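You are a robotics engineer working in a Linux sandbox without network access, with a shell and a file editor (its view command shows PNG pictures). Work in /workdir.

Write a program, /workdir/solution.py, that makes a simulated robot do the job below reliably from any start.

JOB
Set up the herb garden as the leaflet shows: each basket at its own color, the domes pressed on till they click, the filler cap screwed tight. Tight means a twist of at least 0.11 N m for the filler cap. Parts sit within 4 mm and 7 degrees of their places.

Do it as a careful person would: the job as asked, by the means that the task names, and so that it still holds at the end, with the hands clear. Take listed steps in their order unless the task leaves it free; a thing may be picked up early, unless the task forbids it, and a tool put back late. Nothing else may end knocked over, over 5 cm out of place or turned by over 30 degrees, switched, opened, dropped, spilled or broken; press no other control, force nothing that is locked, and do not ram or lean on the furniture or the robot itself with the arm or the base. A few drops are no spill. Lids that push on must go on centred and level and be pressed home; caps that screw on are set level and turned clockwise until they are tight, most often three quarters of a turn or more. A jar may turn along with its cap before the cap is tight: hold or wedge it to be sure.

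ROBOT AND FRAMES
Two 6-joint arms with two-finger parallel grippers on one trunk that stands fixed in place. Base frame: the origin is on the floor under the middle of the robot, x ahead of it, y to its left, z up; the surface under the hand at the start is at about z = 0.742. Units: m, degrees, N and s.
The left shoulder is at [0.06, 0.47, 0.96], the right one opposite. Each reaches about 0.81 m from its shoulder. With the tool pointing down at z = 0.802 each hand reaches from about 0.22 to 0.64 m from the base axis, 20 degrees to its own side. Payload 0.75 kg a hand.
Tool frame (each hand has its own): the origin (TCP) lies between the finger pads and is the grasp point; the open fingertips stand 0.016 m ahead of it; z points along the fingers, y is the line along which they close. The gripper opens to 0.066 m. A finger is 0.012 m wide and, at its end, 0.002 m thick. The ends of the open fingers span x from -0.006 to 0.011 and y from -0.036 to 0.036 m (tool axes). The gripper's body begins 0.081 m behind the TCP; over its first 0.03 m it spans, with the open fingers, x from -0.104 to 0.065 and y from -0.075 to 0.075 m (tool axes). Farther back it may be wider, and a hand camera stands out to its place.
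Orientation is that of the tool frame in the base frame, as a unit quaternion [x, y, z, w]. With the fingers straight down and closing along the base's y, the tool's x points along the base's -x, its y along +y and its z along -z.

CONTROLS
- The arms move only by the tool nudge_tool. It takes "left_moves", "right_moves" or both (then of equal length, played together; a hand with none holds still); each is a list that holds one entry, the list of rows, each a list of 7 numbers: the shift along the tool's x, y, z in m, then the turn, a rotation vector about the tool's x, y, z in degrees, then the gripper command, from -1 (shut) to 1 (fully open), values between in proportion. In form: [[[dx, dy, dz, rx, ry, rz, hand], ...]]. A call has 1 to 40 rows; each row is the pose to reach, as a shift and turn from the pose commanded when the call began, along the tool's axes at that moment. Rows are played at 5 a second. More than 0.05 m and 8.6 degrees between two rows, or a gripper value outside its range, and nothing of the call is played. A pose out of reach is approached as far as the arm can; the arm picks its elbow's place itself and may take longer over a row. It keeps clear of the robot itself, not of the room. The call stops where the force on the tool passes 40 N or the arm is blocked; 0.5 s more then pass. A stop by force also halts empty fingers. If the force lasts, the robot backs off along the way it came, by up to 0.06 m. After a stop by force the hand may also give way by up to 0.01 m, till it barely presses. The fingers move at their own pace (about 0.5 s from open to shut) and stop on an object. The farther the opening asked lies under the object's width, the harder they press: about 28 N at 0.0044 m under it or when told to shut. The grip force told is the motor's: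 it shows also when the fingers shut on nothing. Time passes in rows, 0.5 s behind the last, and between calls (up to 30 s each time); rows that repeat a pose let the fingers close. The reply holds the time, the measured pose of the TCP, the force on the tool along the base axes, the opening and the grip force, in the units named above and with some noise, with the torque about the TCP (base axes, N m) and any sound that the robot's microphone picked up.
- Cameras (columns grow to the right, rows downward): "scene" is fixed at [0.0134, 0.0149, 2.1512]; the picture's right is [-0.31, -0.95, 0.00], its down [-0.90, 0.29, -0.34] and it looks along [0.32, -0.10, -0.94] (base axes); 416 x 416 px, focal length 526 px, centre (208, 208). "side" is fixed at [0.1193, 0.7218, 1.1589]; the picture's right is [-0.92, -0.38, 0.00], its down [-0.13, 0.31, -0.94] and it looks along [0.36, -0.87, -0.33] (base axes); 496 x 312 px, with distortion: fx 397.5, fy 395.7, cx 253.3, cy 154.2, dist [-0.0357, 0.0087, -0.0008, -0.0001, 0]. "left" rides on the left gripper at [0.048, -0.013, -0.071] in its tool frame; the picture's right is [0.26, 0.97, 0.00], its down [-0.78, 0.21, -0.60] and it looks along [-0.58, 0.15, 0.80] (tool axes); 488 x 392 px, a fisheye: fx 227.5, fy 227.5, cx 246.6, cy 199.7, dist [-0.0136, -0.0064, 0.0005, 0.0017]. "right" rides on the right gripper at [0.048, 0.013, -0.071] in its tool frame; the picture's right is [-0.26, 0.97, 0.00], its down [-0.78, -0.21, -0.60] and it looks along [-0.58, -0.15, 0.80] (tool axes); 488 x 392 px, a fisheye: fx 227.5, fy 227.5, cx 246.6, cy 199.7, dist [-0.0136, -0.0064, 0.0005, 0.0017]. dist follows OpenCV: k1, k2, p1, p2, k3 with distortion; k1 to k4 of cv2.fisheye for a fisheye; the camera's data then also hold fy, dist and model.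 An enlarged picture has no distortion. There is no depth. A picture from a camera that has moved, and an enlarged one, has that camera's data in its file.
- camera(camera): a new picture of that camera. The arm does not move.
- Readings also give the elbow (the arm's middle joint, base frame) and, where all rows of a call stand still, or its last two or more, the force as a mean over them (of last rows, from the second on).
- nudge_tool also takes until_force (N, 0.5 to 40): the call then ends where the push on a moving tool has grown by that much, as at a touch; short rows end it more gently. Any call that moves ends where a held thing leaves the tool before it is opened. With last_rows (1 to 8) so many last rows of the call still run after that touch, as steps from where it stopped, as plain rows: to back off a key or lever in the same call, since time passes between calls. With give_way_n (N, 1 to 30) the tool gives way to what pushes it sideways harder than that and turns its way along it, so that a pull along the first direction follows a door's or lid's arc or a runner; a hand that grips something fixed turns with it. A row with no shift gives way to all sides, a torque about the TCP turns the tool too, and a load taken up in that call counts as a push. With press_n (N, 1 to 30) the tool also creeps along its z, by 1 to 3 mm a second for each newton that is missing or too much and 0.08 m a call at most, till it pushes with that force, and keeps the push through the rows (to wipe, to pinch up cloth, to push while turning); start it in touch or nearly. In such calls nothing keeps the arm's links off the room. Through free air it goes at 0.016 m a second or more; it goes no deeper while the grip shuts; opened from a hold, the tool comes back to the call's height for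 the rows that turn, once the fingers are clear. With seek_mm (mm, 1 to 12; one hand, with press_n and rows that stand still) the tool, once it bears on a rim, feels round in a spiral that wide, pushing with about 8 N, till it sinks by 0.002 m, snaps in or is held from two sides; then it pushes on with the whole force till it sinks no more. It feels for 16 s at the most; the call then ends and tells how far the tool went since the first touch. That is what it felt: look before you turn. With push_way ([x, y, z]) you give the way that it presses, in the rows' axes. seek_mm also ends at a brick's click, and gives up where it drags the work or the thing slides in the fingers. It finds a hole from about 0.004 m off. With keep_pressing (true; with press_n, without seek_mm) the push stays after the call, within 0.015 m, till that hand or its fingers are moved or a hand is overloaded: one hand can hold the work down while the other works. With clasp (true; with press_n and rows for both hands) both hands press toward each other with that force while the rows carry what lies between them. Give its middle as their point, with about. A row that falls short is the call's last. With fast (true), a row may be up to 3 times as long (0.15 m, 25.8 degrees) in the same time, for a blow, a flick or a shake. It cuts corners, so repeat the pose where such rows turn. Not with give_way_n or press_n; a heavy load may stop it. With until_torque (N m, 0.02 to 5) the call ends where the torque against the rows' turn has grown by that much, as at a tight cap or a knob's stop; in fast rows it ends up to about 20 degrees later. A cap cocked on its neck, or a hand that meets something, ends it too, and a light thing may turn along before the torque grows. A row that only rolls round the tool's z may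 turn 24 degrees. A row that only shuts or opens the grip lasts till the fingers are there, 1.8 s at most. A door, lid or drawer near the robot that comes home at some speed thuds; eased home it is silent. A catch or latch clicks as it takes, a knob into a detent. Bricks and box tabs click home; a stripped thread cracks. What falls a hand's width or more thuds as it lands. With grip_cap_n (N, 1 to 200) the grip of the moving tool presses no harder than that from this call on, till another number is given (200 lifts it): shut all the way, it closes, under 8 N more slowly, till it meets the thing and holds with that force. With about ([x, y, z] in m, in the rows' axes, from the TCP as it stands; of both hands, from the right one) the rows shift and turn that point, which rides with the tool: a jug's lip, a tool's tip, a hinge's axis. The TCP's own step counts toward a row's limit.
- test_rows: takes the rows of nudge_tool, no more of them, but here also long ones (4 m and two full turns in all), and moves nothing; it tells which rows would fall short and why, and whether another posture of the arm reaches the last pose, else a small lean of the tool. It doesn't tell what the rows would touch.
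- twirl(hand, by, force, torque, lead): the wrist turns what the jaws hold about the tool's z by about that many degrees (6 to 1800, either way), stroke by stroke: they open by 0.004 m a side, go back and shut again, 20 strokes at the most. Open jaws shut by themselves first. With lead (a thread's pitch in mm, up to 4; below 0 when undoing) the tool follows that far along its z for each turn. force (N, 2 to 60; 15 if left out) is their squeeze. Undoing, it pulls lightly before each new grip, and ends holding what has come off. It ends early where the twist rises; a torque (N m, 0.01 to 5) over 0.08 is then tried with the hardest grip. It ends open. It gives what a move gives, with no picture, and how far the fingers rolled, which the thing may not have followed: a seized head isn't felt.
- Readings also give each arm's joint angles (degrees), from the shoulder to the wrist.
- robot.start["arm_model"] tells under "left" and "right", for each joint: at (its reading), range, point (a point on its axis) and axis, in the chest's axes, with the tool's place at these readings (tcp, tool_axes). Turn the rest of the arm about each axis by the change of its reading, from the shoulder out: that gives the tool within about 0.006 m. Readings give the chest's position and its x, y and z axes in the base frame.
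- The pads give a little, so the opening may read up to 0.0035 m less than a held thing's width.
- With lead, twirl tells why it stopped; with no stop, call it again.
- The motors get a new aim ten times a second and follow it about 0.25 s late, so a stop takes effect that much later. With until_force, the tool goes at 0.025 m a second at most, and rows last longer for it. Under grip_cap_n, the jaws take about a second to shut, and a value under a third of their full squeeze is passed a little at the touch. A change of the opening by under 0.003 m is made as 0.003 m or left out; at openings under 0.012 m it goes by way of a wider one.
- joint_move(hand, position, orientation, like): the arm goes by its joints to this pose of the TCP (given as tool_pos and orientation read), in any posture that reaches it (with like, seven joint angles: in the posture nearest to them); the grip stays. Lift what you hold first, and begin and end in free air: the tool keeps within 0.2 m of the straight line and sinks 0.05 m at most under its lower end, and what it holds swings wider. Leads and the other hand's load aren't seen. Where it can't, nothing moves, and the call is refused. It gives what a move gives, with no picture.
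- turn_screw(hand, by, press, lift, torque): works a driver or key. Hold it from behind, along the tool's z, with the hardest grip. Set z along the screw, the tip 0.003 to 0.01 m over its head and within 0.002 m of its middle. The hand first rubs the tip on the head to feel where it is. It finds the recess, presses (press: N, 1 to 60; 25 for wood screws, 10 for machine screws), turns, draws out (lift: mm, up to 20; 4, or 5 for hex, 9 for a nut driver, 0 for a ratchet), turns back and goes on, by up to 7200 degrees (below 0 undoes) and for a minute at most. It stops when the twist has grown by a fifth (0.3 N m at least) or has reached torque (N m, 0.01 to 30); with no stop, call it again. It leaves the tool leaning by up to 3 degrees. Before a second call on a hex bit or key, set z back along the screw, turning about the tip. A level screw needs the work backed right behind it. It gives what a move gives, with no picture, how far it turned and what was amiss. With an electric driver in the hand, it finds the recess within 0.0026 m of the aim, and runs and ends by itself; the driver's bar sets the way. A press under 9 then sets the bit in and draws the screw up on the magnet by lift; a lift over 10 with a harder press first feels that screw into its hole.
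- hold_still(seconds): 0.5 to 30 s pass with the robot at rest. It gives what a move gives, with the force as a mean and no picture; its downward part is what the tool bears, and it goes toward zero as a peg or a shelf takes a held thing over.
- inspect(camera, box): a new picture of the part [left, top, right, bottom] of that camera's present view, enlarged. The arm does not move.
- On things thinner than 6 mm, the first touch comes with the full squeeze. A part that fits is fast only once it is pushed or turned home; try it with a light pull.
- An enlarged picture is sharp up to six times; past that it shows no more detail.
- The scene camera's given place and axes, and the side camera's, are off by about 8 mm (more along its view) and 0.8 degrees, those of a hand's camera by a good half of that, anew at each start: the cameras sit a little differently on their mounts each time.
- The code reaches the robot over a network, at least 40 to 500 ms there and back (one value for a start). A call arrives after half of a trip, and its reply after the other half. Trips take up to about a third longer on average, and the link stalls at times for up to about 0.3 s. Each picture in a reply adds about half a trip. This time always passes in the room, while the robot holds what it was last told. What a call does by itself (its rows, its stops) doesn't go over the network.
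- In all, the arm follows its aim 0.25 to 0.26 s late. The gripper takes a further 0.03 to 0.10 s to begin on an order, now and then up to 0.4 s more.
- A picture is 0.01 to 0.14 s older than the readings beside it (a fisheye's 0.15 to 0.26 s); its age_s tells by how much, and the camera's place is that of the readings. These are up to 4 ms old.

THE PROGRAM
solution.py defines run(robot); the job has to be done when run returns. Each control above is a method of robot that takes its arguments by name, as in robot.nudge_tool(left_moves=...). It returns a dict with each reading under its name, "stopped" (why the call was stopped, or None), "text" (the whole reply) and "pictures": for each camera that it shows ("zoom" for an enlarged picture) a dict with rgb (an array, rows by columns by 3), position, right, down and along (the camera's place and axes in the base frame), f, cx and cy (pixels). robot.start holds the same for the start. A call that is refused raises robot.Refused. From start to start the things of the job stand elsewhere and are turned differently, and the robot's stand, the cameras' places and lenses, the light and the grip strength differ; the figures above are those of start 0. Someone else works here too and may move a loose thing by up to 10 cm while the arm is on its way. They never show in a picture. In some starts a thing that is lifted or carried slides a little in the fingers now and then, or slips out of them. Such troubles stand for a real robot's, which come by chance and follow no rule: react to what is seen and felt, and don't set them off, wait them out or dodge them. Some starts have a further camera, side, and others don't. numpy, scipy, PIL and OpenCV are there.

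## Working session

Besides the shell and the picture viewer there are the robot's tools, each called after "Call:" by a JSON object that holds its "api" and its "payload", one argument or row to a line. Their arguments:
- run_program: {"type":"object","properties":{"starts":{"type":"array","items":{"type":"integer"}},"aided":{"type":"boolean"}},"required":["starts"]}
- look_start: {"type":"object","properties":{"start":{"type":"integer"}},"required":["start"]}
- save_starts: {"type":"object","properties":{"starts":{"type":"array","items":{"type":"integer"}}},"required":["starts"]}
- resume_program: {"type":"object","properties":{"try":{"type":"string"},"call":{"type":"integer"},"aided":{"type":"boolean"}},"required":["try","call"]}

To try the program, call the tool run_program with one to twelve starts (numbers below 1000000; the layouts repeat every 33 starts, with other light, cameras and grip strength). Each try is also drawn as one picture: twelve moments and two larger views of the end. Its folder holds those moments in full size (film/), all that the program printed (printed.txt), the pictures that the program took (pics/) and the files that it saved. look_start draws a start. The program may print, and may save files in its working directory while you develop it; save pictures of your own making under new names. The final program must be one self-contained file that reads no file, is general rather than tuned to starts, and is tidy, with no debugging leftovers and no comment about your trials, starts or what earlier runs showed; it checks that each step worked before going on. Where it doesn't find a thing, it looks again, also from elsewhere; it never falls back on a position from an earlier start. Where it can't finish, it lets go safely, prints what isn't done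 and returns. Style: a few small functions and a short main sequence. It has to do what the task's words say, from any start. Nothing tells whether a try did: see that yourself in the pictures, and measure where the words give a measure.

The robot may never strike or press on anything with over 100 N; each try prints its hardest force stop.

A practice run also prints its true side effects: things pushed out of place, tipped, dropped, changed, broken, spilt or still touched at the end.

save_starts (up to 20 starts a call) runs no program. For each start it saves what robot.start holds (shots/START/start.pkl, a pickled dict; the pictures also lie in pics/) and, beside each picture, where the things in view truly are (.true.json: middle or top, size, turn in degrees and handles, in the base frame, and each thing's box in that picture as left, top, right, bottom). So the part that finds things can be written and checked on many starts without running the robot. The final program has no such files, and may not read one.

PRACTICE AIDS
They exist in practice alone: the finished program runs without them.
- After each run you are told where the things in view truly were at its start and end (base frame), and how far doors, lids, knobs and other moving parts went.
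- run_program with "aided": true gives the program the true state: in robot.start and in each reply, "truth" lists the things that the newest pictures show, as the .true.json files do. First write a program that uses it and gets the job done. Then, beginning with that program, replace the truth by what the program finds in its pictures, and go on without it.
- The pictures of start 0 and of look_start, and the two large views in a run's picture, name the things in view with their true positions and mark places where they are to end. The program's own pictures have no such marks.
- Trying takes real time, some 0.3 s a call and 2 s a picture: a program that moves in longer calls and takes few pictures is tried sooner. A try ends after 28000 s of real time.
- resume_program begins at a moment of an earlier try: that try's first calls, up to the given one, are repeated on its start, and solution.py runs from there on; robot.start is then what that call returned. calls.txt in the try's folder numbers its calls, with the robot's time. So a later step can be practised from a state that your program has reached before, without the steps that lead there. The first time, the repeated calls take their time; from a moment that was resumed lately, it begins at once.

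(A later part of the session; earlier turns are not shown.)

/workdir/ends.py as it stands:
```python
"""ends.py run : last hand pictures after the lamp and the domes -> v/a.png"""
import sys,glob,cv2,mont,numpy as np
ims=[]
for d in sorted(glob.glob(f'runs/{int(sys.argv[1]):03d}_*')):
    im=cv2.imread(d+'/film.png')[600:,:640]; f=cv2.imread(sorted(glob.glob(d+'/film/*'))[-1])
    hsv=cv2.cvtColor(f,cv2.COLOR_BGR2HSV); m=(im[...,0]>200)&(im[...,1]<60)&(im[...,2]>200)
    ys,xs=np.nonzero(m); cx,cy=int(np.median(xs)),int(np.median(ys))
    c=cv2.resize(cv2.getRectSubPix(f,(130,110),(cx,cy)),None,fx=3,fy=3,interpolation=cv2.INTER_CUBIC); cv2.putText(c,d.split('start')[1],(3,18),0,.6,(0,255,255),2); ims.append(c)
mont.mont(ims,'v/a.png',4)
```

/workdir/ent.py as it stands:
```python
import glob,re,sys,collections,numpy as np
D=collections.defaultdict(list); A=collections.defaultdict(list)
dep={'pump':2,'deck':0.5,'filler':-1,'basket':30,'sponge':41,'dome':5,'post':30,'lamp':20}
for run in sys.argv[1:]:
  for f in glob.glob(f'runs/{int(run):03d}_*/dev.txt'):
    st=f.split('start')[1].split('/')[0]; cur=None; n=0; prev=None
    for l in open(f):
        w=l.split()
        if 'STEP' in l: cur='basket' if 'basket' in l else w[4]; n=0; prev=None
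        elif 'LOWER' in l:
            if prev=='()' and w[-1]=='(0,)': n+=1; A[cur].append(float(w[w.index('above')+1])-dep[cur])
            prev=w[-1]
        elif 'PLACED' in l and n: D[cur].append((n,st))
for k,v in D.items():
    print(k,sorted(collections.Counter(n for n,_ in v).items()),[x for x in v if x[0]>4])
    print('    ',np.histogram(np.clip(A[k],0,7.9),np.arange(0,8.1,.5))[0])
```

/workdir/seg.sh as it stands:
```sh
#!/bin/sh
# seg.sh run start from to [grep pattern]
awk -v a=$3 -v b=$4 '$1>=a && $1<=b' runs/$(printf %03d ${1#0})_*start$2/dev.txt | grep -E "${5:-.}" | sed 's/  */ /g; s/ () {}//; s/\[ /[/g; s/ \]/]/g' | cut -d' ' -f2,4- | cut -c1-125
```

Call:
{"api": "run_program", "payload": {
  "starts": [177,178,179,180,181,182,183,184,185,186,187,188]
}}

```text
start 177: the program ran to its end; ended at 1165 s after 687 calls; force stops 0; side effects: none; picture: runs/064_start177/film.png
truly, at the start (base frame, m): herb garden tank middle [0.447, -0.126, 0.78], turned -94.0 degrees; garden pump middle [0.333, -0.06, 0.77], turned -167.0 degrees; herb garden deck middle [0.301, 0.149, 0.763], turned -96.0 degrees; green pod basket middle [0.311, -0.308, 0.772], turned -93.0 degrees; peat sponge middle [0.537, 0.065, 0.775], turned 61.0 degrees; yellow pod basket middle [0.27, -0.07, 0.772], turned -6.0 degrees; peat sponge middle [0.575, -0.022, 0.775], turned -15.0 degrees; blue pod basket middle [0.229, -0.379, 0.772], turned -87.0 degrees; peat sponge middle [0.346, -0.37, 0.775], turned 45.0 degrees; purple pod basket middle [0.288, -0.213, 0.772], turned 133.0 degrees; peat sponge middle [0.609, -0.218, 0.775], turned -61.0 degrees; orange pod basket middle [0.247, -0.136, 0.772], turned 80.0 degrees; peat sponge middle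 [0.245, -0.278, 0.775], turned -69.0 degrees; lamp post middle [0.315, -0.459, 0.755], turned -86.0 degrees; grow lamp middle [0.556, -0.468, 0.763], turned -95.0 degrees; filler cap middle [0.43, -0.335, 0.756], turned 93.0 degrees
truly, at the end (base frame, m): herb garden tank middle [0.446, -0.127, 0.78], turned -94.0 degrees; garden pump middle [0.464, -0.057, 0.776], turned -94.0 degrees; herb garden deck middle [0.435, -0.125, 0.823], turned -94.0 degrees; green pod basket middle [0.432, -0.011, 0.807], turned -141.0 degrees; peat sponge middle [0.433, -0.011, 0.813], turned 59.0 degrees; yellow pod basket middle [0.427, -0.066, 0.807], turned -26.0 degrees; peat sponge middle [0.427, -0.066, 0.813], turned 26.0 degrees; blue pod basket middle [0.424, -0.123, 0.807], turned -44.0 degrees; peat sponge middle [0.416, -0.236, 0.813], turned 58.0 degrees; purple pod basket middle [0.42, -0.18, 0.807], turned 134.0 degrees; peat sponge middle [0.424, -0.124, 0.813], turned -49.0 degrees; orange pod basket middle [0.416, -0.236, 0.807], turned 78.0 degrees; peat sponge middle [0.42, -0.179, 0.813], turned -54.0 degrees; lamp post middle [0.5, -0.13, 0.857], turned 86.0 degrees; grow lamp middle [0.452, -0.127, 0.924], turned -94.0 degrees; filler cap middle [0.461, -0.227, 0.827], turned 59.0 degrees

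start 178: the program ran to its end; ended at 1305 s after 708 calls; force stops 0; side effects: none; picture: runs/064_start178/film.png
truly, at the start (base frame, m): herb garden tank middle [0.469, -0.151, 0.782], turned -98.0 degrees; garden pump middle [0.344, -0.335, 0.772], turned -39.0 degrees; herb garden deck middle [0.362, 0.138, 0.765], turned -104.0 degrees; green pod basket middle [0.317, -0.42, 0.774], turned -110.0 degrees; peat sponge middle [0.566, -0.216, 0.777], turned -124.0 degrees; yellow pod basket middle [0.267, -0.057, 0.774], turned -151.0 degrees; peat sponge middle [0.475, -0.359, 0.777], turned 79.0 degrees; blue pod basket middle [0.249, -0.393, 0.774], turned -33.0 degrees; peat sponge middle [0.607, -0.053, 0.777], turned 173.0 degrees; purple pod basket middle [0.238, -0.221, 0.774], turned -95.0 degrees; peat sponge middle [0.287, -0.294, 0.777], turned 72.0 degrees; orange pod basket middle [0.309, -0.19, 0.774], turned -177.0 degrees; peat sponge middle [0.555, -0.29, 0.777], turned 37.0 degrees; lamp post middle [0.256, -0.467, 0.757], turned -104.0 degrees; grow lamp middle [0.49, -0.5, 0.765], turned 20.0 degrees; filler cap middle [0.326, -0.254, 0.758], turned -14.0 degrees
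truly, at the end (base frame, m): herb garden tank middle [0.468, -0.151, 0.782], turned -98.0 degrees; garden pump middle [0.489, -0.084, 0.778], turned 82.0 degrees; herb garden deck middle [0.457, -0.149, 0.825], turned -98.0 degrees; green pod basket middle [0.46, -0.035, 0.809], turned 117.0 degrees; peat sponge middle [0.454, -0.09, 0.815], turned -144.0 degrees; yellow pod basket middle [0.453, -0.089, 0.809], turned -152.0 degrees; peat sponge middle [0.428, -0.26, 0.815], turned 87.0 degrees; blue pod basket middle [0.446, -0.148, 0.809], turned -14.0 degrees; peat sponge middle [0.459, -0.035, 0.815], turned 164.0 degrees; purple pod basket middle [0.437, -0.204, 0.809], turned -76.0 degrees; peat sponge middle [0.436, -0.203, 0.815], turned 29.0 degrees; orange pod basket middle [0.429, -0.26, 0.809], turned 177.0 degrees; peat sponge middle [0.445, -0.149, 0.815], turned 69.0 degrees; lamp post middle [0.521, -0.159, 0.86], turned -98.0 degrees; grow lamp middle [0.473, -0.153, 0.927], turned -98.0 degrees; filler cap middle [0.476, -0.252, 0.829], turned -7.0 degrees
pump: it is not where it was

start 179: the program ran to its end; ended at 1261 s after 766 calls; force stops 0; side effects: none; picture: runs/064_start179/film.png
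truly, at the start (base frame, m): herb garden tank middle [0.445, -0.124, 0.781], turned 78.0 degrees; garden pump middle [0.264, -0.569, 0.771], turned 163.0 degrees; herb garden deck middle [0.304, 0.131, 0.763], turned 88.0 degrees; green pod basket middle [0.275, -0.336, 0.773], turned 109.0 degrees; peat sponge middle [0.321, -0.151, 0.776], turned 90.0 degrees; yellow pod basket middle [0.249, -0.082, 0.773], turned 16.0 degrees; peat sponge middle [0.275, -0.196, 0.776], turned -155.0 degrees; blue pod basket middle [0.344, -0.421, 0.773], turned 178.0 degrees; peat sponge middle [0.418, -0.353, 0.776], turned 11.0 degrees; purple pod basket middle [0.211, -0.263, 0.773], turned -101.0 degrees; peat sponge middle [0.213, -0.334, 0.776], turned -123.0 degrees; orange pod basket middle [0.2, -0.15, 0.773], turned -120.0 degrees; peat sponge middle [0.466, -0.345, 0.776], turned -28.0 degrees; lamp post middle [0.288, -0.479, 0.756], turned -93.0 degrees; grow lamp middle [0.56, -0.532, 0.764], turned -122.0 degrees; filler cap middle [0.43, -0.417, 0.756], turned 22.0 degrees
truly, at the end (base frame, m): herb garden tank middle [0.447, -0.125, 0.781], turned 79.0 degrees; garden pump middle [0.422, -0.191, 0.777], turned -102.0 degrees; herb garden deck middle [0.461, -0.127, 0.823], turned 79.0 degrees; green pod basket middle [0.45, -0.24, 0.808], turned 114.0 degrees; peat sponge middle [0.497, -0.017, 0.814], turned -81.0 degrees; yellow pod basket middle [0.461, -0.184, 0.808], turned 18.0 degrees; peat sponge middle [0.484, -0.074, 0.814], turned -108.0 degrees; blue pod basket middle [0.474, -0.129, 0.808], turned -165.0 degrees; peat sponge middle [0.45, -0.241, 0.814], turned 18.0 degrees; purple pod basket middle [0.485, -0.074, 0.808], turned 80.0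 degrees; peat sponge middle [0.473, -0.128, 0.814], turned -81.0 degrees; orange pod basket middle [0.496, -0.017, 0.808], turned 100.0 degrees; peat sponge middle [0.461, -0.184, 0.814], turned 4.0 degrees; lamp post middle [0.395, -0.114, 0.858], turned -101.0 degrees; grow lamp middle [0.441, -0.124, 0.925], turned 79.0 degrees; filler cap middle [0.448, -0.022, 0.828], turned -4.0 degrees
deck: stopped in row 7 (right hand): the held thing left the tool; the commanded pose is now the measured one
sponge: it does not show in its place
dome: it is not where it was
dome: it is not where it was

start 180: the program ran to its end; ended at 1299 s after 800 calls; force stops 1, the hardest at 40 N; side effects: none; picture: runs/064_start180/film.png
truly, at the start (base frame, m): herb garden tank middle [0.489, 0.073, 0.769], turned -77.0 degrees; garden pump middle [0.472, -0.149, 0.759], turned 99.0 degrees; herb garden deck middle [0.265, 0.295, 0.751], turned -79.0 degrees; green pod basket middle [0.327, -0.168, 0.761], turned -127.0 degrees; peat sponge middle [0.367, 0.096, 0.764], turned -35.0 degrees; yellow pod basket middle [0.367, 0.013, 0.761], turned 177.0 degrees; peat sponge middle [0.529, 0.265, 0.764], turned -66.0 degrees; blue pod basket middle [0.43, -0.232, 0.761], turned -152.0 degrees; peat sponge middle [0.417, -0.093, 0.764], turned 150.0 degrees; purple pod basket middle [0.319, -0.091, 0.761], turned -80.0 degrees; peat sponge middle [0.633, -0.006, 0.764], turned -118.0 degrees; orange pod basket middle [0.298, 0.071, 0.761], turned -108.0 degrees; peat sponge middle [0.489, -0.367, 0.764], turned 167.0 degrees; lamp post middle [0.425, -0.332, 0.744], turned -78.0 degrees; grow lamp middle [0.628, -0.201, 0.751], turned -82.0 degrees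; filler cap middle [0.515, -0.214, 0.744], turned 49.0 degrees
truly, at the end (base frame, m): herb garden tank middle [0.488, 0.073, 0.769], turned -78.0 degrees; garden pump middle [0.485, 0.144, 0.765], turned -78.0 degrees; herb garden deck middle [0.477, 0.069, 0.811], turned -78.0 degrees; green pod basket middle [0.441, 0.178, 0.796], turned 174.0 degrees; peat sponge middle [0.454, 0.121, 0.802], turned -86.0 degrees; yellow pod basket middle [0.454, 0.122, 0.796], turned -160.0 degrees; peat sponge middle [0.441, 0.178, 0.802], turned -66.0 degrees; blue pod basket middle [0.464, 0.068, 0.796], turned 42.0 degrees; peat sponge middle [0.464, 0.067, 0.802], turned 112.0 degrees; purple pod basket middle [0.477, 0.012, 0.796], turned -71.0 degrees; peat sponge middle [0.477, 0.012, 0.802], turned 60.0 degrees; orange pod basket middle [0.489, -0.045, 0.796], turned -125.0 degrees; peat sponge middle [0.489, -0.045, 0.802], turned 0.0 degrees; lamp post middle [0.54, 0.085, 0.846], turned -78.0 degrees; grow lamp middle [0.494, 0.074, 0.913], turned -78.0 degrees; filler cap middle [0.531, -0.021, 0.815], turned -55.0 degrees
filler cap: stopped in row 10 (right hand): the force on the tool passed its limit at 40 N (the readings are from after the stop); the commanded pose is now the measured one
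sponge: it does not show in its place

start 181: the program ran to its end; ended at 1353 s after 801 calls; force stops 0; side effects: none; picture: runs/064_start181/film.png
truly, at the start (base frame, m): herb garden tank middle [0.514, -0.18, 0.77], turned -92.0 degrees; garden pump middle [0.531, -0.385, 0.76], turned 83.0 degrees; herb garden deck middle [0.36, 0.064, 0.753], turned -98.0 degrees; green pod basket middle [0.406, -0.404, 0.762], turned 144.0 degrees; peat sponge middle [0.661, -0.176, 0.765], turned -136.0 degrees; yellow pod basket middle [0.333, -0.149, 0.762], turned 114.0 degrees; peat sponge middle [0.624, -0.244, 0.765], turned 94.0 degrees; blue pod basket middle [0.293, -0.345, 0.762], turned -91.0 degrees; peat sponge middle [0.318, -0.513, 0.765], turned 168.0 degrees; purple pod basket middle [0.354, -0.326, 0.762], turned 175.0 degrees; peat sponge middle [0.4, -0.261, 0.765], turned 15.0 degrees; orange pod basket middle [0.341, -0.228, 0.762], turned -75.0 degrees; peat sponge middle [0.4, -0.198, 0.765], turned -104.0 degrees; lamp post middle [0.387, -0.586, 0.745], turned -93.0 degrees; grow lamp middle [0.635, -0.522, 0.753], turned 8.0 degrees; filler cap middle [0.473, -0.413, 0.746], turned -105.0 degrees
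truly, at the end (base frame, m): herb garden tank middle [0.514, -0.18, 0.77], turned -92.0 degrees; garden pump middle [0.527, -0.11, 0.766], turned -92.0 degrees; herb garden deck middle [0.502, -0.179, 0.813], turned -92.0 degrees; green pod basket middle [0.495, -0.064, 0.797], turned -30.0 degrees; peat sponge middle [0.496, -0.064, 0.803], turned -150.0 degrees; yellow pod basket middle [0.491, -0.122, 0.797], turned 73.0 degrees; peat sponge middle [0.489, -0.179, 0.803], turned 109.0 degrees; blue pod basket middle [0.489, -0.178, 0.797], turned -93.0 degrees; peat sponge middle [0.489, -0.291, 0.803], turned -152.0 degrees; purple pod basket middle [0.488, -0.234, 0.797], turned 178.0 degrees; peat sponge middle [0.488, -0.234, 0.803], turned 49.0 degrees; orange pod basket middle [0.488, -0.291, 0.797], turned -94.0 degrees; peat sponge middle [0.492, -0.121, 0.803], turned -11.0 degrees; lamp post middle [0.567, -0.182, 0.848], turned 88.0 degrees; grow lamp middle [0.519, -0.18, 0.915], turned -92.0 degrees; filler cap middle [0.532, -0.28, 0.817], turned -76.0 degrees
green basket: it is not where it was
post: stopped in row 6 (right hand): the held thing left the tool; the commanded pose is now the measured one

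start 182: the program ran to its end; ended at 1331 s after 744 calls; force stops 0; side effects: none; picture: runs/064_start182/film.png
truly, at the start (base frame, m): herb garden tank middle [0.472, -0.098, 0.772], turned -95.0 degrees; garden pump middle [0.453, -0.294, 0.762], turned -103.0 degrees; herb garden deck middle [0.305, 0.158, 0.755], turned -93.0 degrees; green pod basket middle [0.336, -0.307, 0.764], turned -95.0 degrees; peat sponge middle [0.375, -0.059, 0.767], turned 111.0 degrees; yellow pod basket middle [0.298, -0.065, 0.764], turned -69.0 degrees; peat sponge middle [0.58, -0.053, 0.767], turned 70.0 degrees; blue pod basket middle [0.256, -0.305, 0.764], turned -113.0 degrees; peat sponge middle [0.52, -0.339, 0.767], turned -22.0 degrees; purple pod basket middle [0.239, -0.212, 0.764], turned -95.0 degrees; peat sponge middle [0.296, -0.514, 0.767], turned -87.0 degrees; orange pod basket middle [0.284, -0.156, 0.764], turned 89.0 degrees; peat sponge middle [0.491, -0.42, 0.767], turned 83.0 degrees; lamp post middle [0.307, -0.443, 0.747], turned -107.0 degrees; grow lamp middle [0.611, -0.451, 0.755], turned 87.0 degrees; filler cap middle [0.335, -0.238, 0.748], turned 10.0 degrees
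truly, at the end (base frame, m): herb garden tank middle [0.471, -0.099, 0.772], turned -95.0 degrees; herb garden deck middle [0.46, -0.097, 0.815], turned -95.0 degrees; green pod basket middle [0.458, 0.018, 0.799], turned 125.0 degrees; peat sponge middle [0.451, -0.04, 0.805], turned 168.0 degrees; yellow pod basket middle [0.452, -0.04, 0.799], turned -92.0 degrees; peat sponge middle [0.458, 0.018, 0.805], turned 49.0 degrees; blue pod basket middle [0.447, -0.096, 0.799], turned -111.0 degrees; peat sponge middle [0.448, -0.096, 0.805], turned 11.0 degrees; purple pod basket middle [0.444, -0.152, 0.799], turned -65.0 degrees; peat sponge middle [0.439, -0.209, 0.805], turned -42.0 degrees; orange pod basket middle [0.439, -0.209, 0.799], turned 87.0 degrees; peat sponge middle [0.444, -0.152, 0.805], turned 110.0 degrees; lamp post middle [0.525, -0.103, 0.85], turned 85.0 degrees; grow lamp middle [0.477, -0.099, 0.917], turned -95.0 degrees; filler cap middle [0.484, -0.2, 0.819], turned 6.0 degrees; pod dome middle [0.452, -0.04, 0.83], turned -127.0 degrees
dome: it is not where it was

start 183: the program ran to its end; ended at 1201 s after 723 calls; force stops 0; side effects: none; picture: runs/064_start183/film.png
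truly, at the start (base frame, m): herb garden tank middle [0.556, -0.159, 0.776], turned -87.0 degrees; garden pump middle [0.422, -0.586, 0.766], turned 61.0 degrees; herb garden deck middle [0.354, 0.094, 0.758], turned -87.0 degrees; green pod basket middle [0.437, -0.319, 0.768], turned 51.0 degrees; peat sponge middle [0.695, -0.249, 0.771], turned -84.0 degrees; yellow pod basket middle [0.388, -0.148, 0.768], turned 153.0 degrees; peat sponge middle [0.684, -0.083, 0.771], turned -72.0 degrees; blue pod basket middle [0.337, -0.358, 0.768], turned 4.0 degrees; peat sponge middle [0.409, -0.236, 0.771], turned 23.0 degrees; purple pod basket middle [0.34, -0.298, 0.768], turned -94.0 degrees; peat sponge middle [0.478, -0.564, 0.771], turned -108.0 degrees; orange pod basket middle [0.347, -0.219, 0.768], turned -96.0 degrees; peat sponge middle [0.457, -0.454, 0.771], turned -153.0 degrees; lamp post middle [0.447, -0.514, 0.751], turned -90.0 degrees; grow lamp middle [0.628, -0.489, 0.758], turned 82.0 degrees; filler cap middle [0.49, -0.401, 0.751], turned -105.0 degrees
truly, at the end (base frame, m): herb garden tank middle [0.556, -0.159, 0.776], turned -87.0 degrees; garden pump middle [0.564, -0.089, 0.772], turned 92.0 degrees; herb garden deck middle [0.545, -0.16, 0.818], turned -87.0 degrees; green pod basket middle [0.527, -0.048, 0.803], turned 126.0 degrees; peat sponge middle [0.532, -0.163, 0.809], turned -107.0 degrees; yellow pod basket middle [0.531, -0.104, 0.803], turned 168.0 degrees; peat sponge middle [0.527, -0.049, 0.809], turned -116.0 degrees; blue pod basket middle [0.532, -0.162, 0.803], turned -47.0 degrees; peat sponge middle [0.531, -0.104, 0.809], turned 22.0 degrees; purple pod basket middle [0.536, -0.219, 0.803], turned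 -87.0 degrees; peat sponge middle [0.539, -0.274, 0.809], turned -81.0 degrees; orange pod basket middle [0.539, -0.274, 0.803], turned -114.0 degrees; peat sponge middle [0.535, -0.219, 0.809], turned -110.0 degrees; lamp post middle [0.61, -0.157, 0.853], turned 93.0 degrees; grow lamp middle [0.562, -0.159, 0.92], turned -87.0 degrees; filler cap middle [0.583, -0.259, 0.822], turned -135.0 degrees

start 184: the program ran to its end; ended at 1223 s after 772 calls; force stops 0; side effects: none; picture: runs/064_start184/film.png
truly, at the start (base frame, m): herb garden tank middle [0.477, -0.127, 0.781], turned -83.0 degrees; garden pump middle [0.398, -0.545, 0.771], turned 40.0 degrees; herb garden deck middle [0.281, 0.238, 0.763], turned -98.0 degrees; green pod basket middle [0.272, -0.341, 0.773], turned -114.0 degrees; peat sponge middle [0.396, -0.338, 0.776], turned 172.0 degrees; yellow pod basket middle [0.252, -0.041, 0.773], turned -178.0 degrees; peat sponge middle [0.306, -0.189, 0.776], turned -1.0 degrees; blue pod basket middle [0.253, -0.428, 0.773], turned 136.0 degrees; peat sponge middle [0.321, -0.244, 0.776], turned -37.0 degrees; purple pod basket middle [0.241, -0.222, 0.773], turned -130.0 degrees; peat sponge middle [0.336, -0.068, 0.776], turned -96.0 degrees; orange pod basket middle [0.254, -0.145, 0.773], turned 172.0 degrees; peat sponge middle [0.381, -0.484, 0.776], turned 161.0 degrees; lamp post middle [0.246, -0.515, 0.756], turned -99.0 degrees; grow lamp middle [0.508, -0.465, 0.763], turned -90.0 degrees; filler cap middle [0.375, -0.405, 0.756], turned 83.0 degrees
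truly, at the end (base frame, m): herb garden tank middle [0.477, -0.127, 0.781], turned -83.0 degrees; garden pump middle [0.479, -0.057, 0.777], turned -83.0 degrees; herb garden deck middle [0.466, -0.129, 0.823], turned -83.0 degrees; green pod basket middle [0.44, -0.019, 0.808], turned 102.0 degrees; peat sponge middle [0.46, -0.188, 0.814], turned 177.0 degrees; yellow pod basket middle [0.446, -0.075, 0.808], turned 137.0 degrees; peat sponge middle [0.446, -0.076, 0.814], turned -31.0 degrees; blue pod basket middle [0.454, -0.132, 0.808], turned 162.0 degrees; peat sponge middle [0.454, -0.133, 0.814], turned -41.0 degrees; purple pod basket middle [0.46, -0.188, 0.808], turned -109.0 degrees; peat sponge middle [0.44, -0.018, 0.814], turned -103.0 degrees; orange pod basket middle [0.47, -0.243, 0.808], turned 165.0 degrees; peat sponge middle [0.47, -0.243, 0.814], turned -177.0 degrees; lamp post middle [0.53, -0.12, 0.858], turned -83.0 degrees; grow lamp middle [0.482, -0.127, 0.925], turned -83.0 degrees; filler cap middle [0.511, -0.224, 0.827], turned 105.0 degrees
post: it does not go down

start 185: the program ran to its end; ended at 1430 s after 741 calls; force stops 0; side effects: none; picture: runs/064_start185/film.png
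truly, at the start (base frame, m): herb garden tank middle [0.46, 0.03, 0.775], turned -81.0 degrees; garden pump middle [0.455, -0.19, 0.765], turned -64.0 degrees; herb garden deck middle [0.248, 0.217, 0.757], turned -74.0 degrees; green pod basket middle [0.416, -0.307, 0.767], turned -111.0 degrees; peat sponge middle [0.404, -0.195, 0.77], turned -37.0 degrees; yellow pod basket middle [0.267, 0.004, 0.767], turned 19.0 degrees; peat sponge middle [0.547, -0.148, 0.77], turned -107.0 degrees; blue pod basket middle [0.346, -0.193, 0.767], turned -88.0 degrees; peat sponge middle [0.283, -0.21, 0.77], turned 153.0 degrees; purple pod basket middle [0.263, -0.121, 0.767], turned -71.0 degrees; peat sponge middle [0.329, -0.117, 0.77], turned -167.0 degrees; orange pod basket middle [0.342, -0.045, 0.767], turned 179.0 degrees; peat sponge middle [0.59, -0.134, 0.77], turned -83.0 degrees; lamp post middle [0.367, -0.39, 0.75], turned -88.0 degrees; grow lamp middle [0.664, -0.299, 0.758], turned -73.0 degrees; filler cap middle [0.536, -0.261, 0.75], turned -104.0 degrees
truly, at the end (base frame, m): herb garden tank middle [0.46, 0.03, 0.775], turned -82.0 degrees; herb garden deck middle [0.448, 0.028, 0.817], turned -82.0 degrees; green pod basket middle [0.42, 0.139, 0.802], turned -27.0 degrees; peat sponge middle [0.445, -0.03, 0.808], turned -43.0 degrees; yellow pod basket middle [0.429, 0.084, 0.802], turned 25.0 degrees; peat sponge middle [0.437, 0.027, 0.808], turned -116.0 degrees; blue pod basket middle [0.436, 0.028, 0.802], turned -21.0 degrees; peat sponge middle [0.453, -0.086, 0.808], turned 176.0 degrees; purple pod basket middle [0.445, -0.03, 0.802], turned -123.0 degrees; peat sponge middle [0.42, 0.14, 0.808], turned -142.0 degrees; orange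 pod basket middle [0.453, -0.086, 0.802], turned -173.0 degrees; peat sponge middle [0.428, 0.083, 0.808], turned -48.0 degrees; lamp post middle [0.513, 0.038, 0.852], turned 98.0 degrees; grow lamp middle [0.466, 0.031, 0.919], turned -82.0 degrees; filler cap middle [0.495, -0.066, 0.822], turned -96.0 degrees; pod dome middle [0.429, 0.084, 0.832], turned -140.0 degrees

start 186: the program ran to its end; ended at 1614 s after 850 calls; force stops 0; side effects: none; picture: runs/064_start186/film.png
truly, at the start (base frame, m): herb garden tank middle [0.529, -0.058, 0.774], turned -89.0 degrees; garden pump middle [0.291, -0.459, 0.764], turned -173.0 degrees; herb garden deck middle [0.364, 0.251, 0.757], turned -85.0 degrees; green pod basket middle [0.297, -0.233, 0.766], turned -83.0 degrees; peat sponge middle [0.419, -0.033, 0.769], turned -36.0 degrees; yellow pod basket middle [0.351, 0.021, 0.766], turned -7.0 degrees; peat sponge middle [0.546, 0.187, 0.769], turned 165.0 degrees; blue pod basket middle [0.31, -0.333, 0.766], turned -34.0 degrees; peat sponge middle [0.646, -0.216, 0.769], turned 40.0 degrees; purple pod basket middle [0.328, -0.168, 0.766], turned -104.0 degrees; peat sponge middle [0.435, -0.356, 0.769], turned 175.0 degrees; orange pod basket middle [0.29, -0.08, 0.766], turned -100.0 degrees; peat sponge middle [0.644, -0.166, 0.769], turned -40.0 degrees; lamp post middle [0.377, -0.406, 0.749], turned -86.0 degrees; grow lamp middle [0.576, -0.388, 0.757], turned -88.0 degrees; filler cap middle [0.387, -0.235, 0.75], turned -138.0 degrees
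truly, at the end (base frame, m): herb garden tank middle [0.528, -0.059, 0.774], turned -90.0 degrees; garden pump middle [0.539, 0.012, 0.77], turned 90.0 degrees; herb garden deck middle [0.517, -0.058, 0.817], turned -90.0 degrees; green pod basket middle [0.504, 0.056, 0.801], turned 72.0 degrees; peat sponge middle [0.505, -0.002, 0.807], turned -47.0 degrees; yellow pod basket middle [0.505, -0.002, 0.801], turned -62.0 degrees; peat sponge middle [0.505, 0.056, 0.807], turned 152.0 degrees; blue pod basket middle [0.504, -0.057, 0.801], turned -179.0 degrees; peat sponge middle [0.504, -0.115, 0.807], turned 56.0 degrees; purple pod basket middle [0.505, -0.115, 0.801], turned -132.0 degrees; peat sponge middle [0.505, -0.171, 0.807], turned -168.0 degrees; orange pod basket middle [0.505, -0.172, 0.801], turned -129.0 degrees; peat sponge middle [0.504, -0.056, 0.807], turned -19.0 degrees; lamp post middle [0.582, -0.058, 0.852], turned 90.0 degrees; grow lamp middle [0.534, -0.059, 0.919], turned -90.0 degrees; filler cap middle [0.55, -0.158, 0.821], turned 163.0 degrees
dome: it is not where it was

start 187: the program ran to its end; ended at 1281 s after 747 calls; force stops 0; side effects: none; picture: runs/064_start187/film.png
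truly, at the start (base frame, m): herb garden tank middle [0.512, -0.156, 0.783], turned -84.0 degrees; garden pump middle [0.467, -0.362, 0.773], turned -52.0 degrees; herb garden deck middle [0.331, 0.095, 0.765], turned -84.0 degrees; green pod basket middle [0.334, -0.369, 0.775], turned 173.0 degrees; peat sponge middle [0.575, -0.352, 0.778], turned -88.0 degrees; yellow pod basket middle [0.31, -0.113, 0.775], turned -98.0 degrees; peat sponge middle [0.389, -0.471, 0.778], turned -83.0 degrees; blue pod basket middle [0.293, -0.458, 0.775], turned -43.0 degrees; peat sponge middle [0.621, 0.049, 0.778], turned 72.0 degrees; purple pod basket middle [0.306, -0.286, 0.775], turned -79.0 degrees; peat sponge middle [0.401, -0.178, 0.778], turned -164.0 degrees; orange pod basket middle [0.381, -0.102, 0.775], turned -116.0 degrees; peat sponge middle [0.396, -0.225, 0.778], turned 48.0 degrees; lamp post middle [0.382, -0.564, 0.758], turned -102.0 degrees; grow lamp middle [0.642, -0.479, 0.765], turned 174.0 degrees; filler cap middle [0.464, -0.428, 0.758], turned 16.0 degrees
truly, at the end (base frame, m): herb garden tank middle [0.512, -0.156, 0.783], turned -85.0 degrees; garden pump middle [0.518, -0.085, 0.779], turned -85.0 degrees; herb garden deck middle [0.501, -0.157, 0.825], turned -85.0 degrees; green pod basket middle [0.48, -0.043, 0.81], turned 31.0 degrees; peat sponge middle [0.494, -0.214, 0.816], turned -77.0 degrees; yellow pod basket middle [0.485, -0.101, 0.81], turned -123.0 degrees; peat sponge middle [0.499, -0.27, 0.816], turned -62.0 degrees; blue pod basket middle [0.488, -0.158, 0.81], turned -6.0 degrees; peat sponge middle [0.48, -0.042, 0.816], turned 94.0 degrees; purple pod basket middle [0.494, -0.214, 0.81], turned -89.0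 degrees; peat sponge middle [0.486, -0.101, 0.816], turned 171.0 degrees; orange pod basket middle [0.499, -0.27, 0.81], turned -142.0 degrees; peat sponge middle [0.488, -0.158, 0.816], turned 56.0 degrees; lamp post middle [0.566, -0.152, 0.86], turned 95.0 degrees; grow lamp middle [0.518, -0.156, 0.927], turned -85.0 degrees; filler cap middle [0.542, -0.254, 0.829], turned 35.0 degrees
post: stopped in row 6 (right hand): the held thing left the tool; the commanded pose is now the measured one

start 188: the program ran to its end; ended at 1067 s after 669 calls; force stops 0; side effects: none; picture: runs/064_start188/film.png
truly, at the start (base frame, m): herb garden tank middle [0.447, -0.083, 0.765], turned -82.0 degrees; garden pump middle [0.351, -0.522, 0.755], turned 154.0 degrees; herb garden deck middle [0.251, 0.113, 0.748], turned -79.0 degrees; green pod basket middle [0.311, -0.303, 0.757], turned -65.0 degrees; peat sponge middle [0.565, 0.152, 0.76], turned -76.0 degrees; yellow pod basket middle [0.319, -0.091, 0.757], turned -149.0 degrees; peat sponge middle [0.469, 0.13, 0.76], turned 78.0 degrees; blue pod basket middle [0.288, -0.377, 0.757], turned -149.0 degrees; peat sponge middle [0.55, -0.014, 0.76], turned 112.0 degrees; purple pod basket middle [0.295, -0.23, 0.757], turned 63.0 degrees; peat sponge middle [0.377, -0.297, 0.76], turned -107.0 degrees; orange pod basket middle [0.233, -0.131, 0.757], turned -76.0 degrees; peat sponge middle [0.35, -0.378, 0.76], turned 114.0 degrees; lamp post middle [0.371, -0.462, 0.74], turned -82.0 degrees; grow lamp middle [0.603, -0.396, 0.748], turned -169.0 degrees; filler cap middle [0.41, -0.381, 0.741], turned 44.0 degrees
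truly, at the end (base frame, m): herb garden tank middle [0.446, -0.082, 0.765], turned -82.0 degrees; garden pump middle [0.449, -0.012, 0.761], turned -83.0 degrees; herb garden deck middle [0.435, -0.084, 0.808], turned -82.0 degrees; green pod basket middle [0.407, 0.028, 0.792], turned 27.0 degrees; peat sponge middle [0.407, 0.028, 0.798], turned -91.0 degrees; yellow pod basket middle [0.417, -0.029, 0.792], turned -157.0 degrees; peat sponge middle [0.417, -0.03, 0.798], turned 115.0 degrees; blue pod basket middle [0.424, -0.086, 0.792], turned -124.0 degrees; peat sponge middle [0.424, -0.085, 0.798], turned 62.0 degrees; purple pod basket middle [0.431, -0.142, 0.792], turned 53.0 degrees; peat sponge middle [0.431, -0.142, 0.798], turned -100.0 degrees; orange pod basket middle [0.439, -0.197, 0.792], turned -30.0 degrees; peat sponge middle [0.439, -0.196, 0.798], turned 145.0 degrees; lamp post middle [0.499, -0.075, 0.842], turned 98.0 degrees; grow lamp middle [0.452, -0.081, 0.909], turned -82.0 degrees; filler cap middle [0.481, -0.178, 0.812], turned 65.0 degrees
```

```bash
cd /workdir; grep -c "heard: snap" runs/064_*/dev.txt | tr '\n' ' '; python3 ent.py 64; python3 ends.py 64; grep -n "TROUBLE" runs/064_start180/dev.txt runs/064_start184/dev.txt | cut -c1-150
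```

```text
runs/064_start177/dev.txt:5 runs/064_start178/dev.txt:5 runs/064_start179/dev.txt:5 runs/064_start180/dev.txt:5 runs/064_start181/dev.txt:5 runs/064_start182/dev.txt:5 runs/064_start183/dev.txt:5 runs/064_start184/dev.txt:5 runs/064_start185/dev.txt:5 runs/064_start186/dev.txt:5 runs/064_start187/dev.txt:5 runs/064_start188/dev.txt:5 pump [(1, 11), (2, 1)] []
     [7 3 1 0 1 0 1 0 0 0 0 0 0 0 0 0]
deck [(1, 12)] []
     [1 2 3 3 3 0 0 0 0 0 0 0 0 0 0 0]
filler [(1, 6), (2, 1), (3, 1), (4, 1), (5, 2), (9, 1)] [(9, '186'), (5, '185'), (5, '181')]
     [ 3  4  3  0  0  1  9 12  2  0  0  0  0  0  0  0]
basket [(1, 60)] []
     [37 12  6  4  1  0  0  0  0  0  0  0  0  0  0  0]
sponge [(1, 60)] []
     [40 13  4  2  1  0  0  0  0  0  0  0  0  0  0  0]
dome [(1, 57), (2, 2), (3, 1)] []
     [41 13  4  2  0  0  0  0  0  0  0  0  3  1  0  0]
post [(1, 7), (2, 5)] []
     [9 2 1 0 1 0 0 0 0 1 1 2 0 0 0 0]
lamp [(1, 10), (2, 2)] []
     [5 1 4 2 0 0 0 0 0 0 0 0 1 1 0 0]
runs/064_start180/dev.txt:317: 160  281 p67 TROUBLE stopped in row 10 (right hand): the force on the tool passed its limit at 40 N (the readings are f
runs/064_start180/dev.txt:1278: 479  810 p174 TROUBLE it does not show in its place
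runs/064_start184/dev.txt:1914: 672 1073 p261 TROUBLE it does not go down
```

View /workdir/v/a.png

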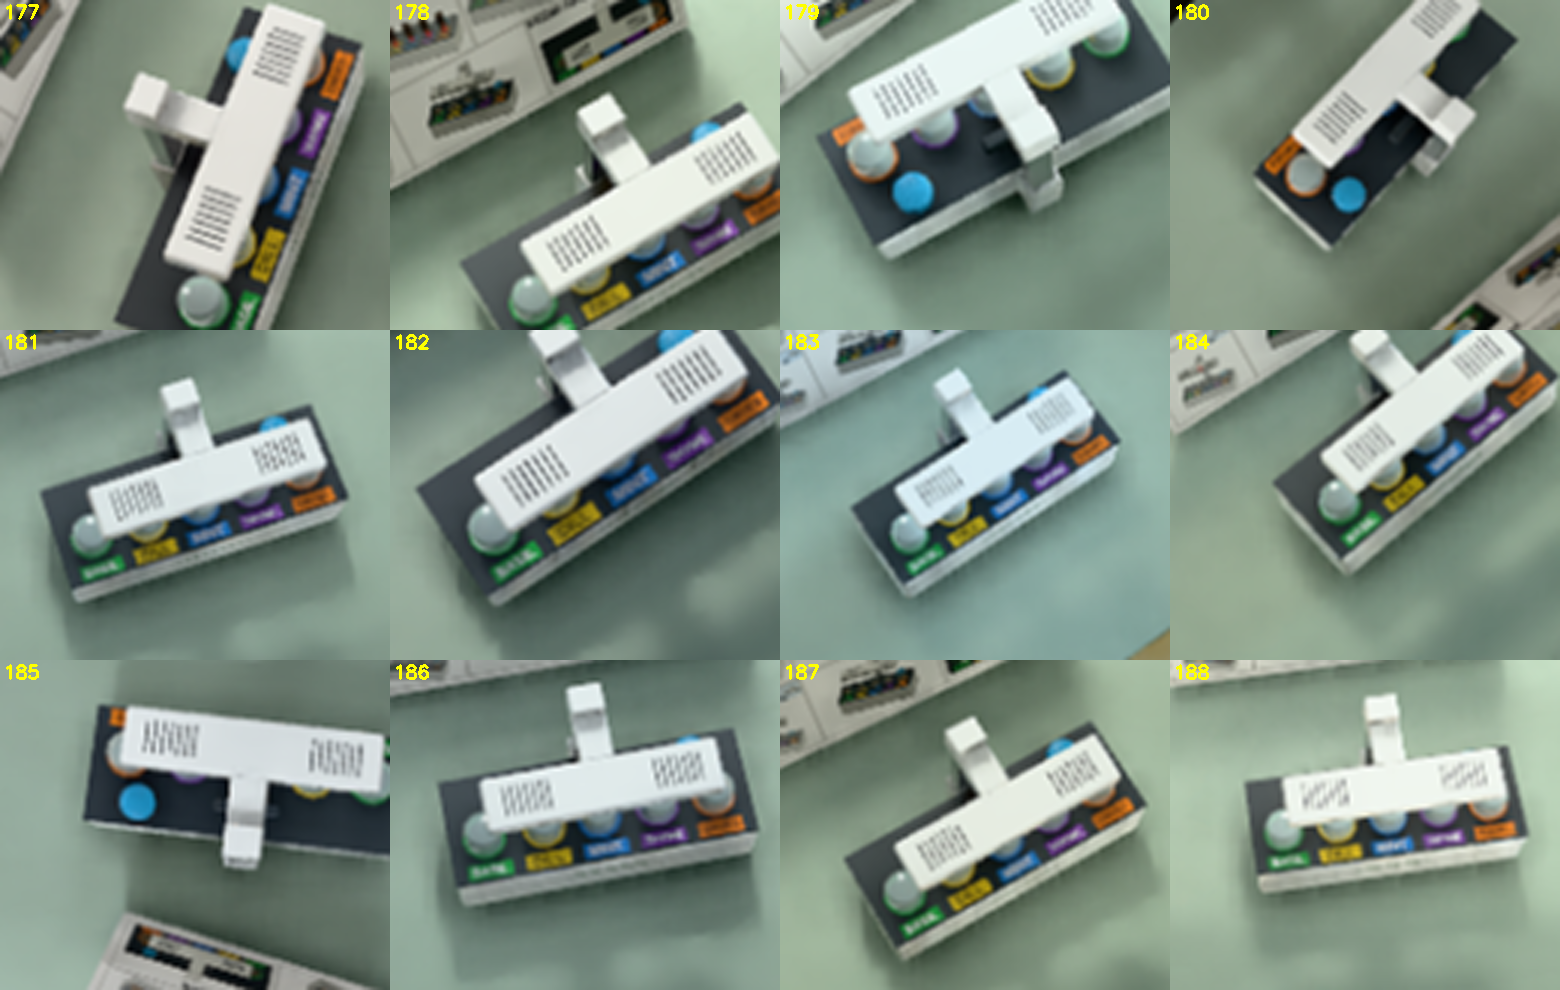

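```bash
cd /workdir && for s in 186 185 181; do a=$(grep "STEP filler" runs/064_start$s/dev.txt | awk '{print $1}' | head -1); b=$(grep "STEP filler" runs/064_start$s/dev.txt | awk '{print $1}' | tail -1); echo == $s; ./seg.sh 064 $s $a $b 'LOWER -|PLACED f|PLAN'; done; echo == 180; ./seg.sh 064 180 130 175 'twist|STROKE|grip|line|TROUB' | tail -32
```

```text
== 186
128 p60 PLAN filler cap [0.39 -0.24] right tilt 10 width 0.033 stop None
143 p66 LOWER -1 beside 1.4 above 2.2 [-1.1 0.4 2.2 -0.1 0.2 -0.1] (0,)
157 p75 LOWER -1 beside 1.7 above 2.5 [-1.7 -0.8 2.5 0.2 0.4 -0.3] (0,)
166 p81 LOWER -1 beside 1.2 above 2.4 [-1.1 0.3 2.4 0.4 0.1 -0.] (0,)
181 p91 LOWER -1 beside 1.5 above 2.8 [-1.3 -0.1 2.8 0.2 0.2 -0.1] (0,)
196 p101 LOWER -1 beside 1.2 above 2.7 [-1. 0.2 2.7 0.3 0.2 0.2] (0,)
208 p109 LOWER -1 beside 1.4 above 2.6 [-1.1 0. 2.6 0.3 0.2 0.] (0,)
220 p117 LOWER -1 beside 1.6 above 2.9 [-1. 1.5 2.9 0.1 -0.1 0.2] (0,)
229 p123 LOWER -1 beside 1.1 above 2.5 [-0.8 -0. 2.5 0.7 0.2 0.] (0,)
244 p133 LOWER -1 beside 0.4 above 1.7 [0.8 0.6 1.7 0.1 -4.1 0.] (0,)
251 p136 PLACED filler cap [0.1 -0. -0.1 -0. 0. 0.2]
== 185
109 p49 PLAN filler cap [0.54 -0.26] right tilt 10 width 0.033 stop None
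128 p57 LOWER -1 beside 1.4 above 2.3 [-1.3 0.4 2.3 0.1 0.4 0.] (0,)
139 p64 LOWER -1 beside 0.9 above 2.5 [-0.8 0.3 2.5 0.3 0.3 0.1] (0,)
148 p70 LOWER -1 beside 0.7 above 2.4 [-0.4 0.6 2.4 0.1 0.1 0.1] (0,)
160 p78 LOWER -1 beside 0.9 above 2.8 [0.9 -0.2 2.8 0.2 0.2 0.1] (0,)
169 p84 LOWER -1 beside 0.9 above 0.0 [0.5 0.2 0. 0.3 0.3 -0.] (0,)
172 p85 PLACED filler cap [0.3 0.1 0.1 -0. 0. -0.]
== 181
94 p44 PLAN filler cap [0.47 -0.41] right tilt -0 width 0.033 stop None
115 p53 LOWER -1 beside 2.6 above 2.6 [-0.4 2.2 2.6 -0.5 0.2 -0.1] (0,)
126 p60 LOWER -1 beside 1.2 above 2.2 [-0.2 -0.9 2.2 0.4 -0.1 0.1] (0,)
138 p68 LOWER -1 beside 1.3 above 2.2 [-0.1 -1.3 2.2 0.3 -0. 0.1] (0,)
153 p78 LOWER -1 beside 1.2 above 2.7 [0.8 0.8 2.7 0.3 -0.1 -0.] (0,)
162 p84 LOWER -1 beside 0.1 above -0.3 [0.3 0.2 -0.3 -0.4 0.1 0.2] (0,)
165 p85 PLACED filler cap [0.2 0.2 -0.2 -0. -0. 0.2]
== 180
135 p57 line right miss [0.9 1.67 0.25] [0.04 -0.02 0.23] F [0.6, 1.1, 3.7] w 32.1 (None,)
137 p58 line right miss [-0.66 0.97 -1.] [0.12 -0.05 0.22] F [6.9, 6.9, -3.3] w 32.1 (None,)
139 p59 line right miss [0.81 0.04 1.07] [-0.2 -0.03 0.29] F [-3.4, -2.4, 0.6] w 32.1 (None,)
141 p60 line right miss [0.59 -1.02 3.69] [-0.02 0.04 -0.03] F [-1.1, -0.4, 5.1] w 32.1 (0,)
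148 p64 line right miss [-0.73 -1.15 -2.47] [-0.18 0.27 -0.01] F [-0.1, -0.9, 6.7] w 32.1 6
149 p64 grip (0.0421,) w 42.0 0.1
155 p66 line right miss [0.09 -0.26 -1.6] [0.12 -0.16 -0.19] F [-1.8, -0.5, 2.7] w 43.1 ()
156 p66 line right miss [-1.11 -1.87 1.08] [0.01 -0.05 -0.35] F [1.3, -0.1, 2.6] w 43.1 0
158 p67 grip (0, 18) w 32.1 15.6
159 p67 twist -0.02 F [9.9, 8.8, 0.5] z 832.7 w 32.1
160 p67 TROUBLE stopped in row 10 (right hand): the force on the tool passed its limit at 40 N (the readings are from after t
161 p67 grip (0.042300000000000004,) w 42.2 0.0
172 p71 line right miss [-1. -0.82 -0.28] [-0.49 0.46 0.19] F [-3.0, -1.8, 2.1] w 42.9 ()
173 p71 line right miss [0.44 0.36 3.06] [-0.1 0.09 -0.1] F [1.1, 0.9, 2.6] w 42.9 0
175 p72 line right miss [0.56 1. 3.27] [0.16 0.15 0.15] F [6.5, 4.1, -1.9] w 42.9 0
```

```bash
cd /workdir && ./seg.sh 064 184 625 740 'LOWER|line|TROUB|PLAN|PLACED|FOUND' | head -64
```

```text
625 p233 line right miss [-0.29 0.64 -0.74] [-0.03 -0.03 0.34] F [1.0, 0.5, 2.9] w 31.9 ()
626 p233 line right miss [-0.28 -0.18 0.02] [0.03 -0.05 0.15] F [1.8, 0.9, 3.0] w 31.9 0
637 p239 line right miss [0.55 -0.68 -0.06] [-0.03 0.13 0.04] F [0.3, 1.7, 2.5] w 20.9 (None,)
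639 p241 LOWER 44 beside 7.2 above 41.3 [9.5 -9.4 39.7 7.9 3.8 -0.] ()
640 p241 line right miss [0.67 0.16 1.28] [-0.06 -0.35 -0.29] F [4.3, 4.3, -2.0] w 20.9 (None,)
642 p243 LOWER 44 beside 5.6 above 48.1 [6.1 -8.9 43.9 10.1 9.8 -0.2] ()
643 p243 line right miss [-0.07 -0.02 1.23] [0.33 -0.24 0.08] F [-0.1, -0.9, -5.2] w 20.9 (None,)
645 p245 LOWER 44 beside 13.4 above 55.1 [11.1 -12.4 54.2 7.5 0.8 -0.1] ()
646 p245 line right miss [-0.55 -0.38 0.57] [0.05 0.02 -0.17] F [-4.1, -3.9, 2.6] w 20.9 (0,)
647 p245 line right miss [-0.67 0.53 -0.14] [-0.12 0.2 -0.15] F [5.1, 6.1, -6.2] w 20.9 (0,)
648 p245 line right miss [-1.54 0.48 0.25] [0.06 -0.1 0.1] F [-1.5, -0.1, -5.2] w 20.9 (0,)
649 p245 line right miss [-0.76 0.15 -2.24] [-0.18 0.21 0.1] F [-4.2, -4.4, 0.4] w 20.9 (0,)
651 p247 LOWER 30 beside 11.2 above 30.9 [-2.5 0. 29.2 1.2 6. 0.2] (0,)
652 p247 line right miss [0.27 4.71 10.22] [0.94 -1.12 0.47] F [-5.0, -5.4, 8.5] w 20.9 (0,)
654 p249 LOWER 13 beside 6.5 above 24.2 [-4.9 0.9 24. 0.5 1. 0.6] (0,)
655 p249 line right miss [0.69 4.77 16.89] [1.15 -1.9 0.27] F [-2.5, -1.1, 15.2] w 20.9 (1,)
657 p251 LOWER 7 beside 6.4 above 23.3 [-4.9 1.1 23.1 0.4 0.9 0.3] (1,)
658 p251 line right miss [0.64 4.96 16.56] [1.14 -1.93 0.53] F [-2.2, 0.2, 16.0] w 20.9 (2,)
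660 p253 LOWER 6 beside 5.9 above 20.1 [-5. 1.2 20. 0.1 0.5 0.5] (2,)
661 p253 line right miss [0.86 5.39 16.54] [0.87 -2.06 0.58] F [-2.3, 0.3, 17.1] w 20.9 (3,)
663 p255 LOWER 3 beside 6.0 above 20.3 [-5.5 1.5 20.2 0. 0.3 0.6] (3,)
664 p255 line right miss [0.96 5.67 16.97] [0.73 -2.09 0.71] F [-0.6, 1.4, 18.1] w 20.9 (5,)
666 p257 LOWER 3 beside 6.5 above 20.5 [-5.3 1.2 20.4 0.6 0.5 0.8] (5,)
667 p257 line right miss [0.11 5.19 16.87] [0.85 -1.85 0.62] F [-4.8, -2.7, 22.4] w 20.9 (8,)
669 p259 LOWER 3 beside 6.3 above 20.4 [-5.1 0.6 20.3 0.8 0.7 0.6] (8,)
670 p259 line right miss [-0.58 5.68 17.07] [0.71 -1.28 0.64] F [-10.1, -8.6, 29.4] w 20.9 (12,)
672 p261 LOWER 3 beside 6.6 above 20.1 [-5.8 0.1 20. 1.1 0.3 0.7] (12,)
672 p261 TROUBLE it does not go down
679 p262 line right miss [-1.47 -0.9 0.94] [0.02 -0.15 0.09] F [-0.6, -0.5, 3.6] w 20.9 0
695 p274 FOUND post table [0.32 -0.12 0.75] [-0. 1. -0.]
695 p274 PLAN post [0.32 -0.12] right tilt 30 width 0.022 stop None
698 p275 line right miss [0.39 -0.47 -0.06] [0.16 0.1 0.07] F [2.5, 1.6, 1.8] w 31.9 ()
699 p275 line right miss [-0.19 0.55 0.65] [0.47 -0.06 0.05] F [-1.3, -4.0, 3.0] w 31.9 0
710 p281 line right miss [-0.25 0.29 0.77] [0.35 -0.06 -0.3] F [1.1, 0.8, 2.8] w 20.9 (None,)
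712 p283 LOWER 44 beside 0.6 above 45.9 [7. -10.3 43. 9. 7.2 -0.3] ()
713 p283 line right miss [0.44 -0.33 -0.02] [0.02 0.1 -0.02] F [0.6, 0.6, 2.0] w 20.9 (0,)
714 p283 line right miss [0.35 1.35 0.28] [0.48 -0.14 0.11] F [6.8, 7.2, -5.6] w 20.9 (0,)
715 p283 line right miss [0.1 1.49 1.48] [0.48 -0.35 0.18] F [-3.7, -4.1, 2.2] w 20.9 (0,)
716 p283 line right miss [-0.99 0.55 -0.47] [-0.28 -0.04 0.18] F [-6.6, -5.9, 1.3] w 20.9 (0,)
718 p285 LOWER 30 beside 0.8 above 29.7 [-0.4 -0.8 29.6 0.8 0.2 0.2] (0,)
719 p285 line right miss [0.13 0.61 0.13] [0.16 -0.11 0.1] F [-6.1, -5.1, 1.7] w 20.9 (0,)
721 p287 LOWER 12 beside 0.8 above 12.3 [-0.6 0.2 12.3 0. 0.2 0.1] (0,)
722 p287 line right miss [-0.01 0.09 0.28] [-0. -0.05 0.06] F [1.5, 1.7, 2.7] w 20.9 (1,)
724 p289 LOWER 0 beside 0.4 above 0.4 [0.1 -0.1 0.4 -0.1 -0.1 0.1] (1,)
727 p290 PLACED post [-0.3 -0.3 -0.3 0.1 -0. -0.1]
727 p290 PLAN lamp [0.51 -0.47] right tilt 10 width 0.030600000000000002 stop None
731 p291 line right miss [-1.8 -0.5 -0.19] [-0.19 0.04 0.02] F [1.5, 0.7, 2.7] w 40.9 ()
732 p291 line right miss [0.32 0.33 0.45] [-0.02 0.05 0.1] F [-6.1, 0.3, 3.1] w 40.9 0
```

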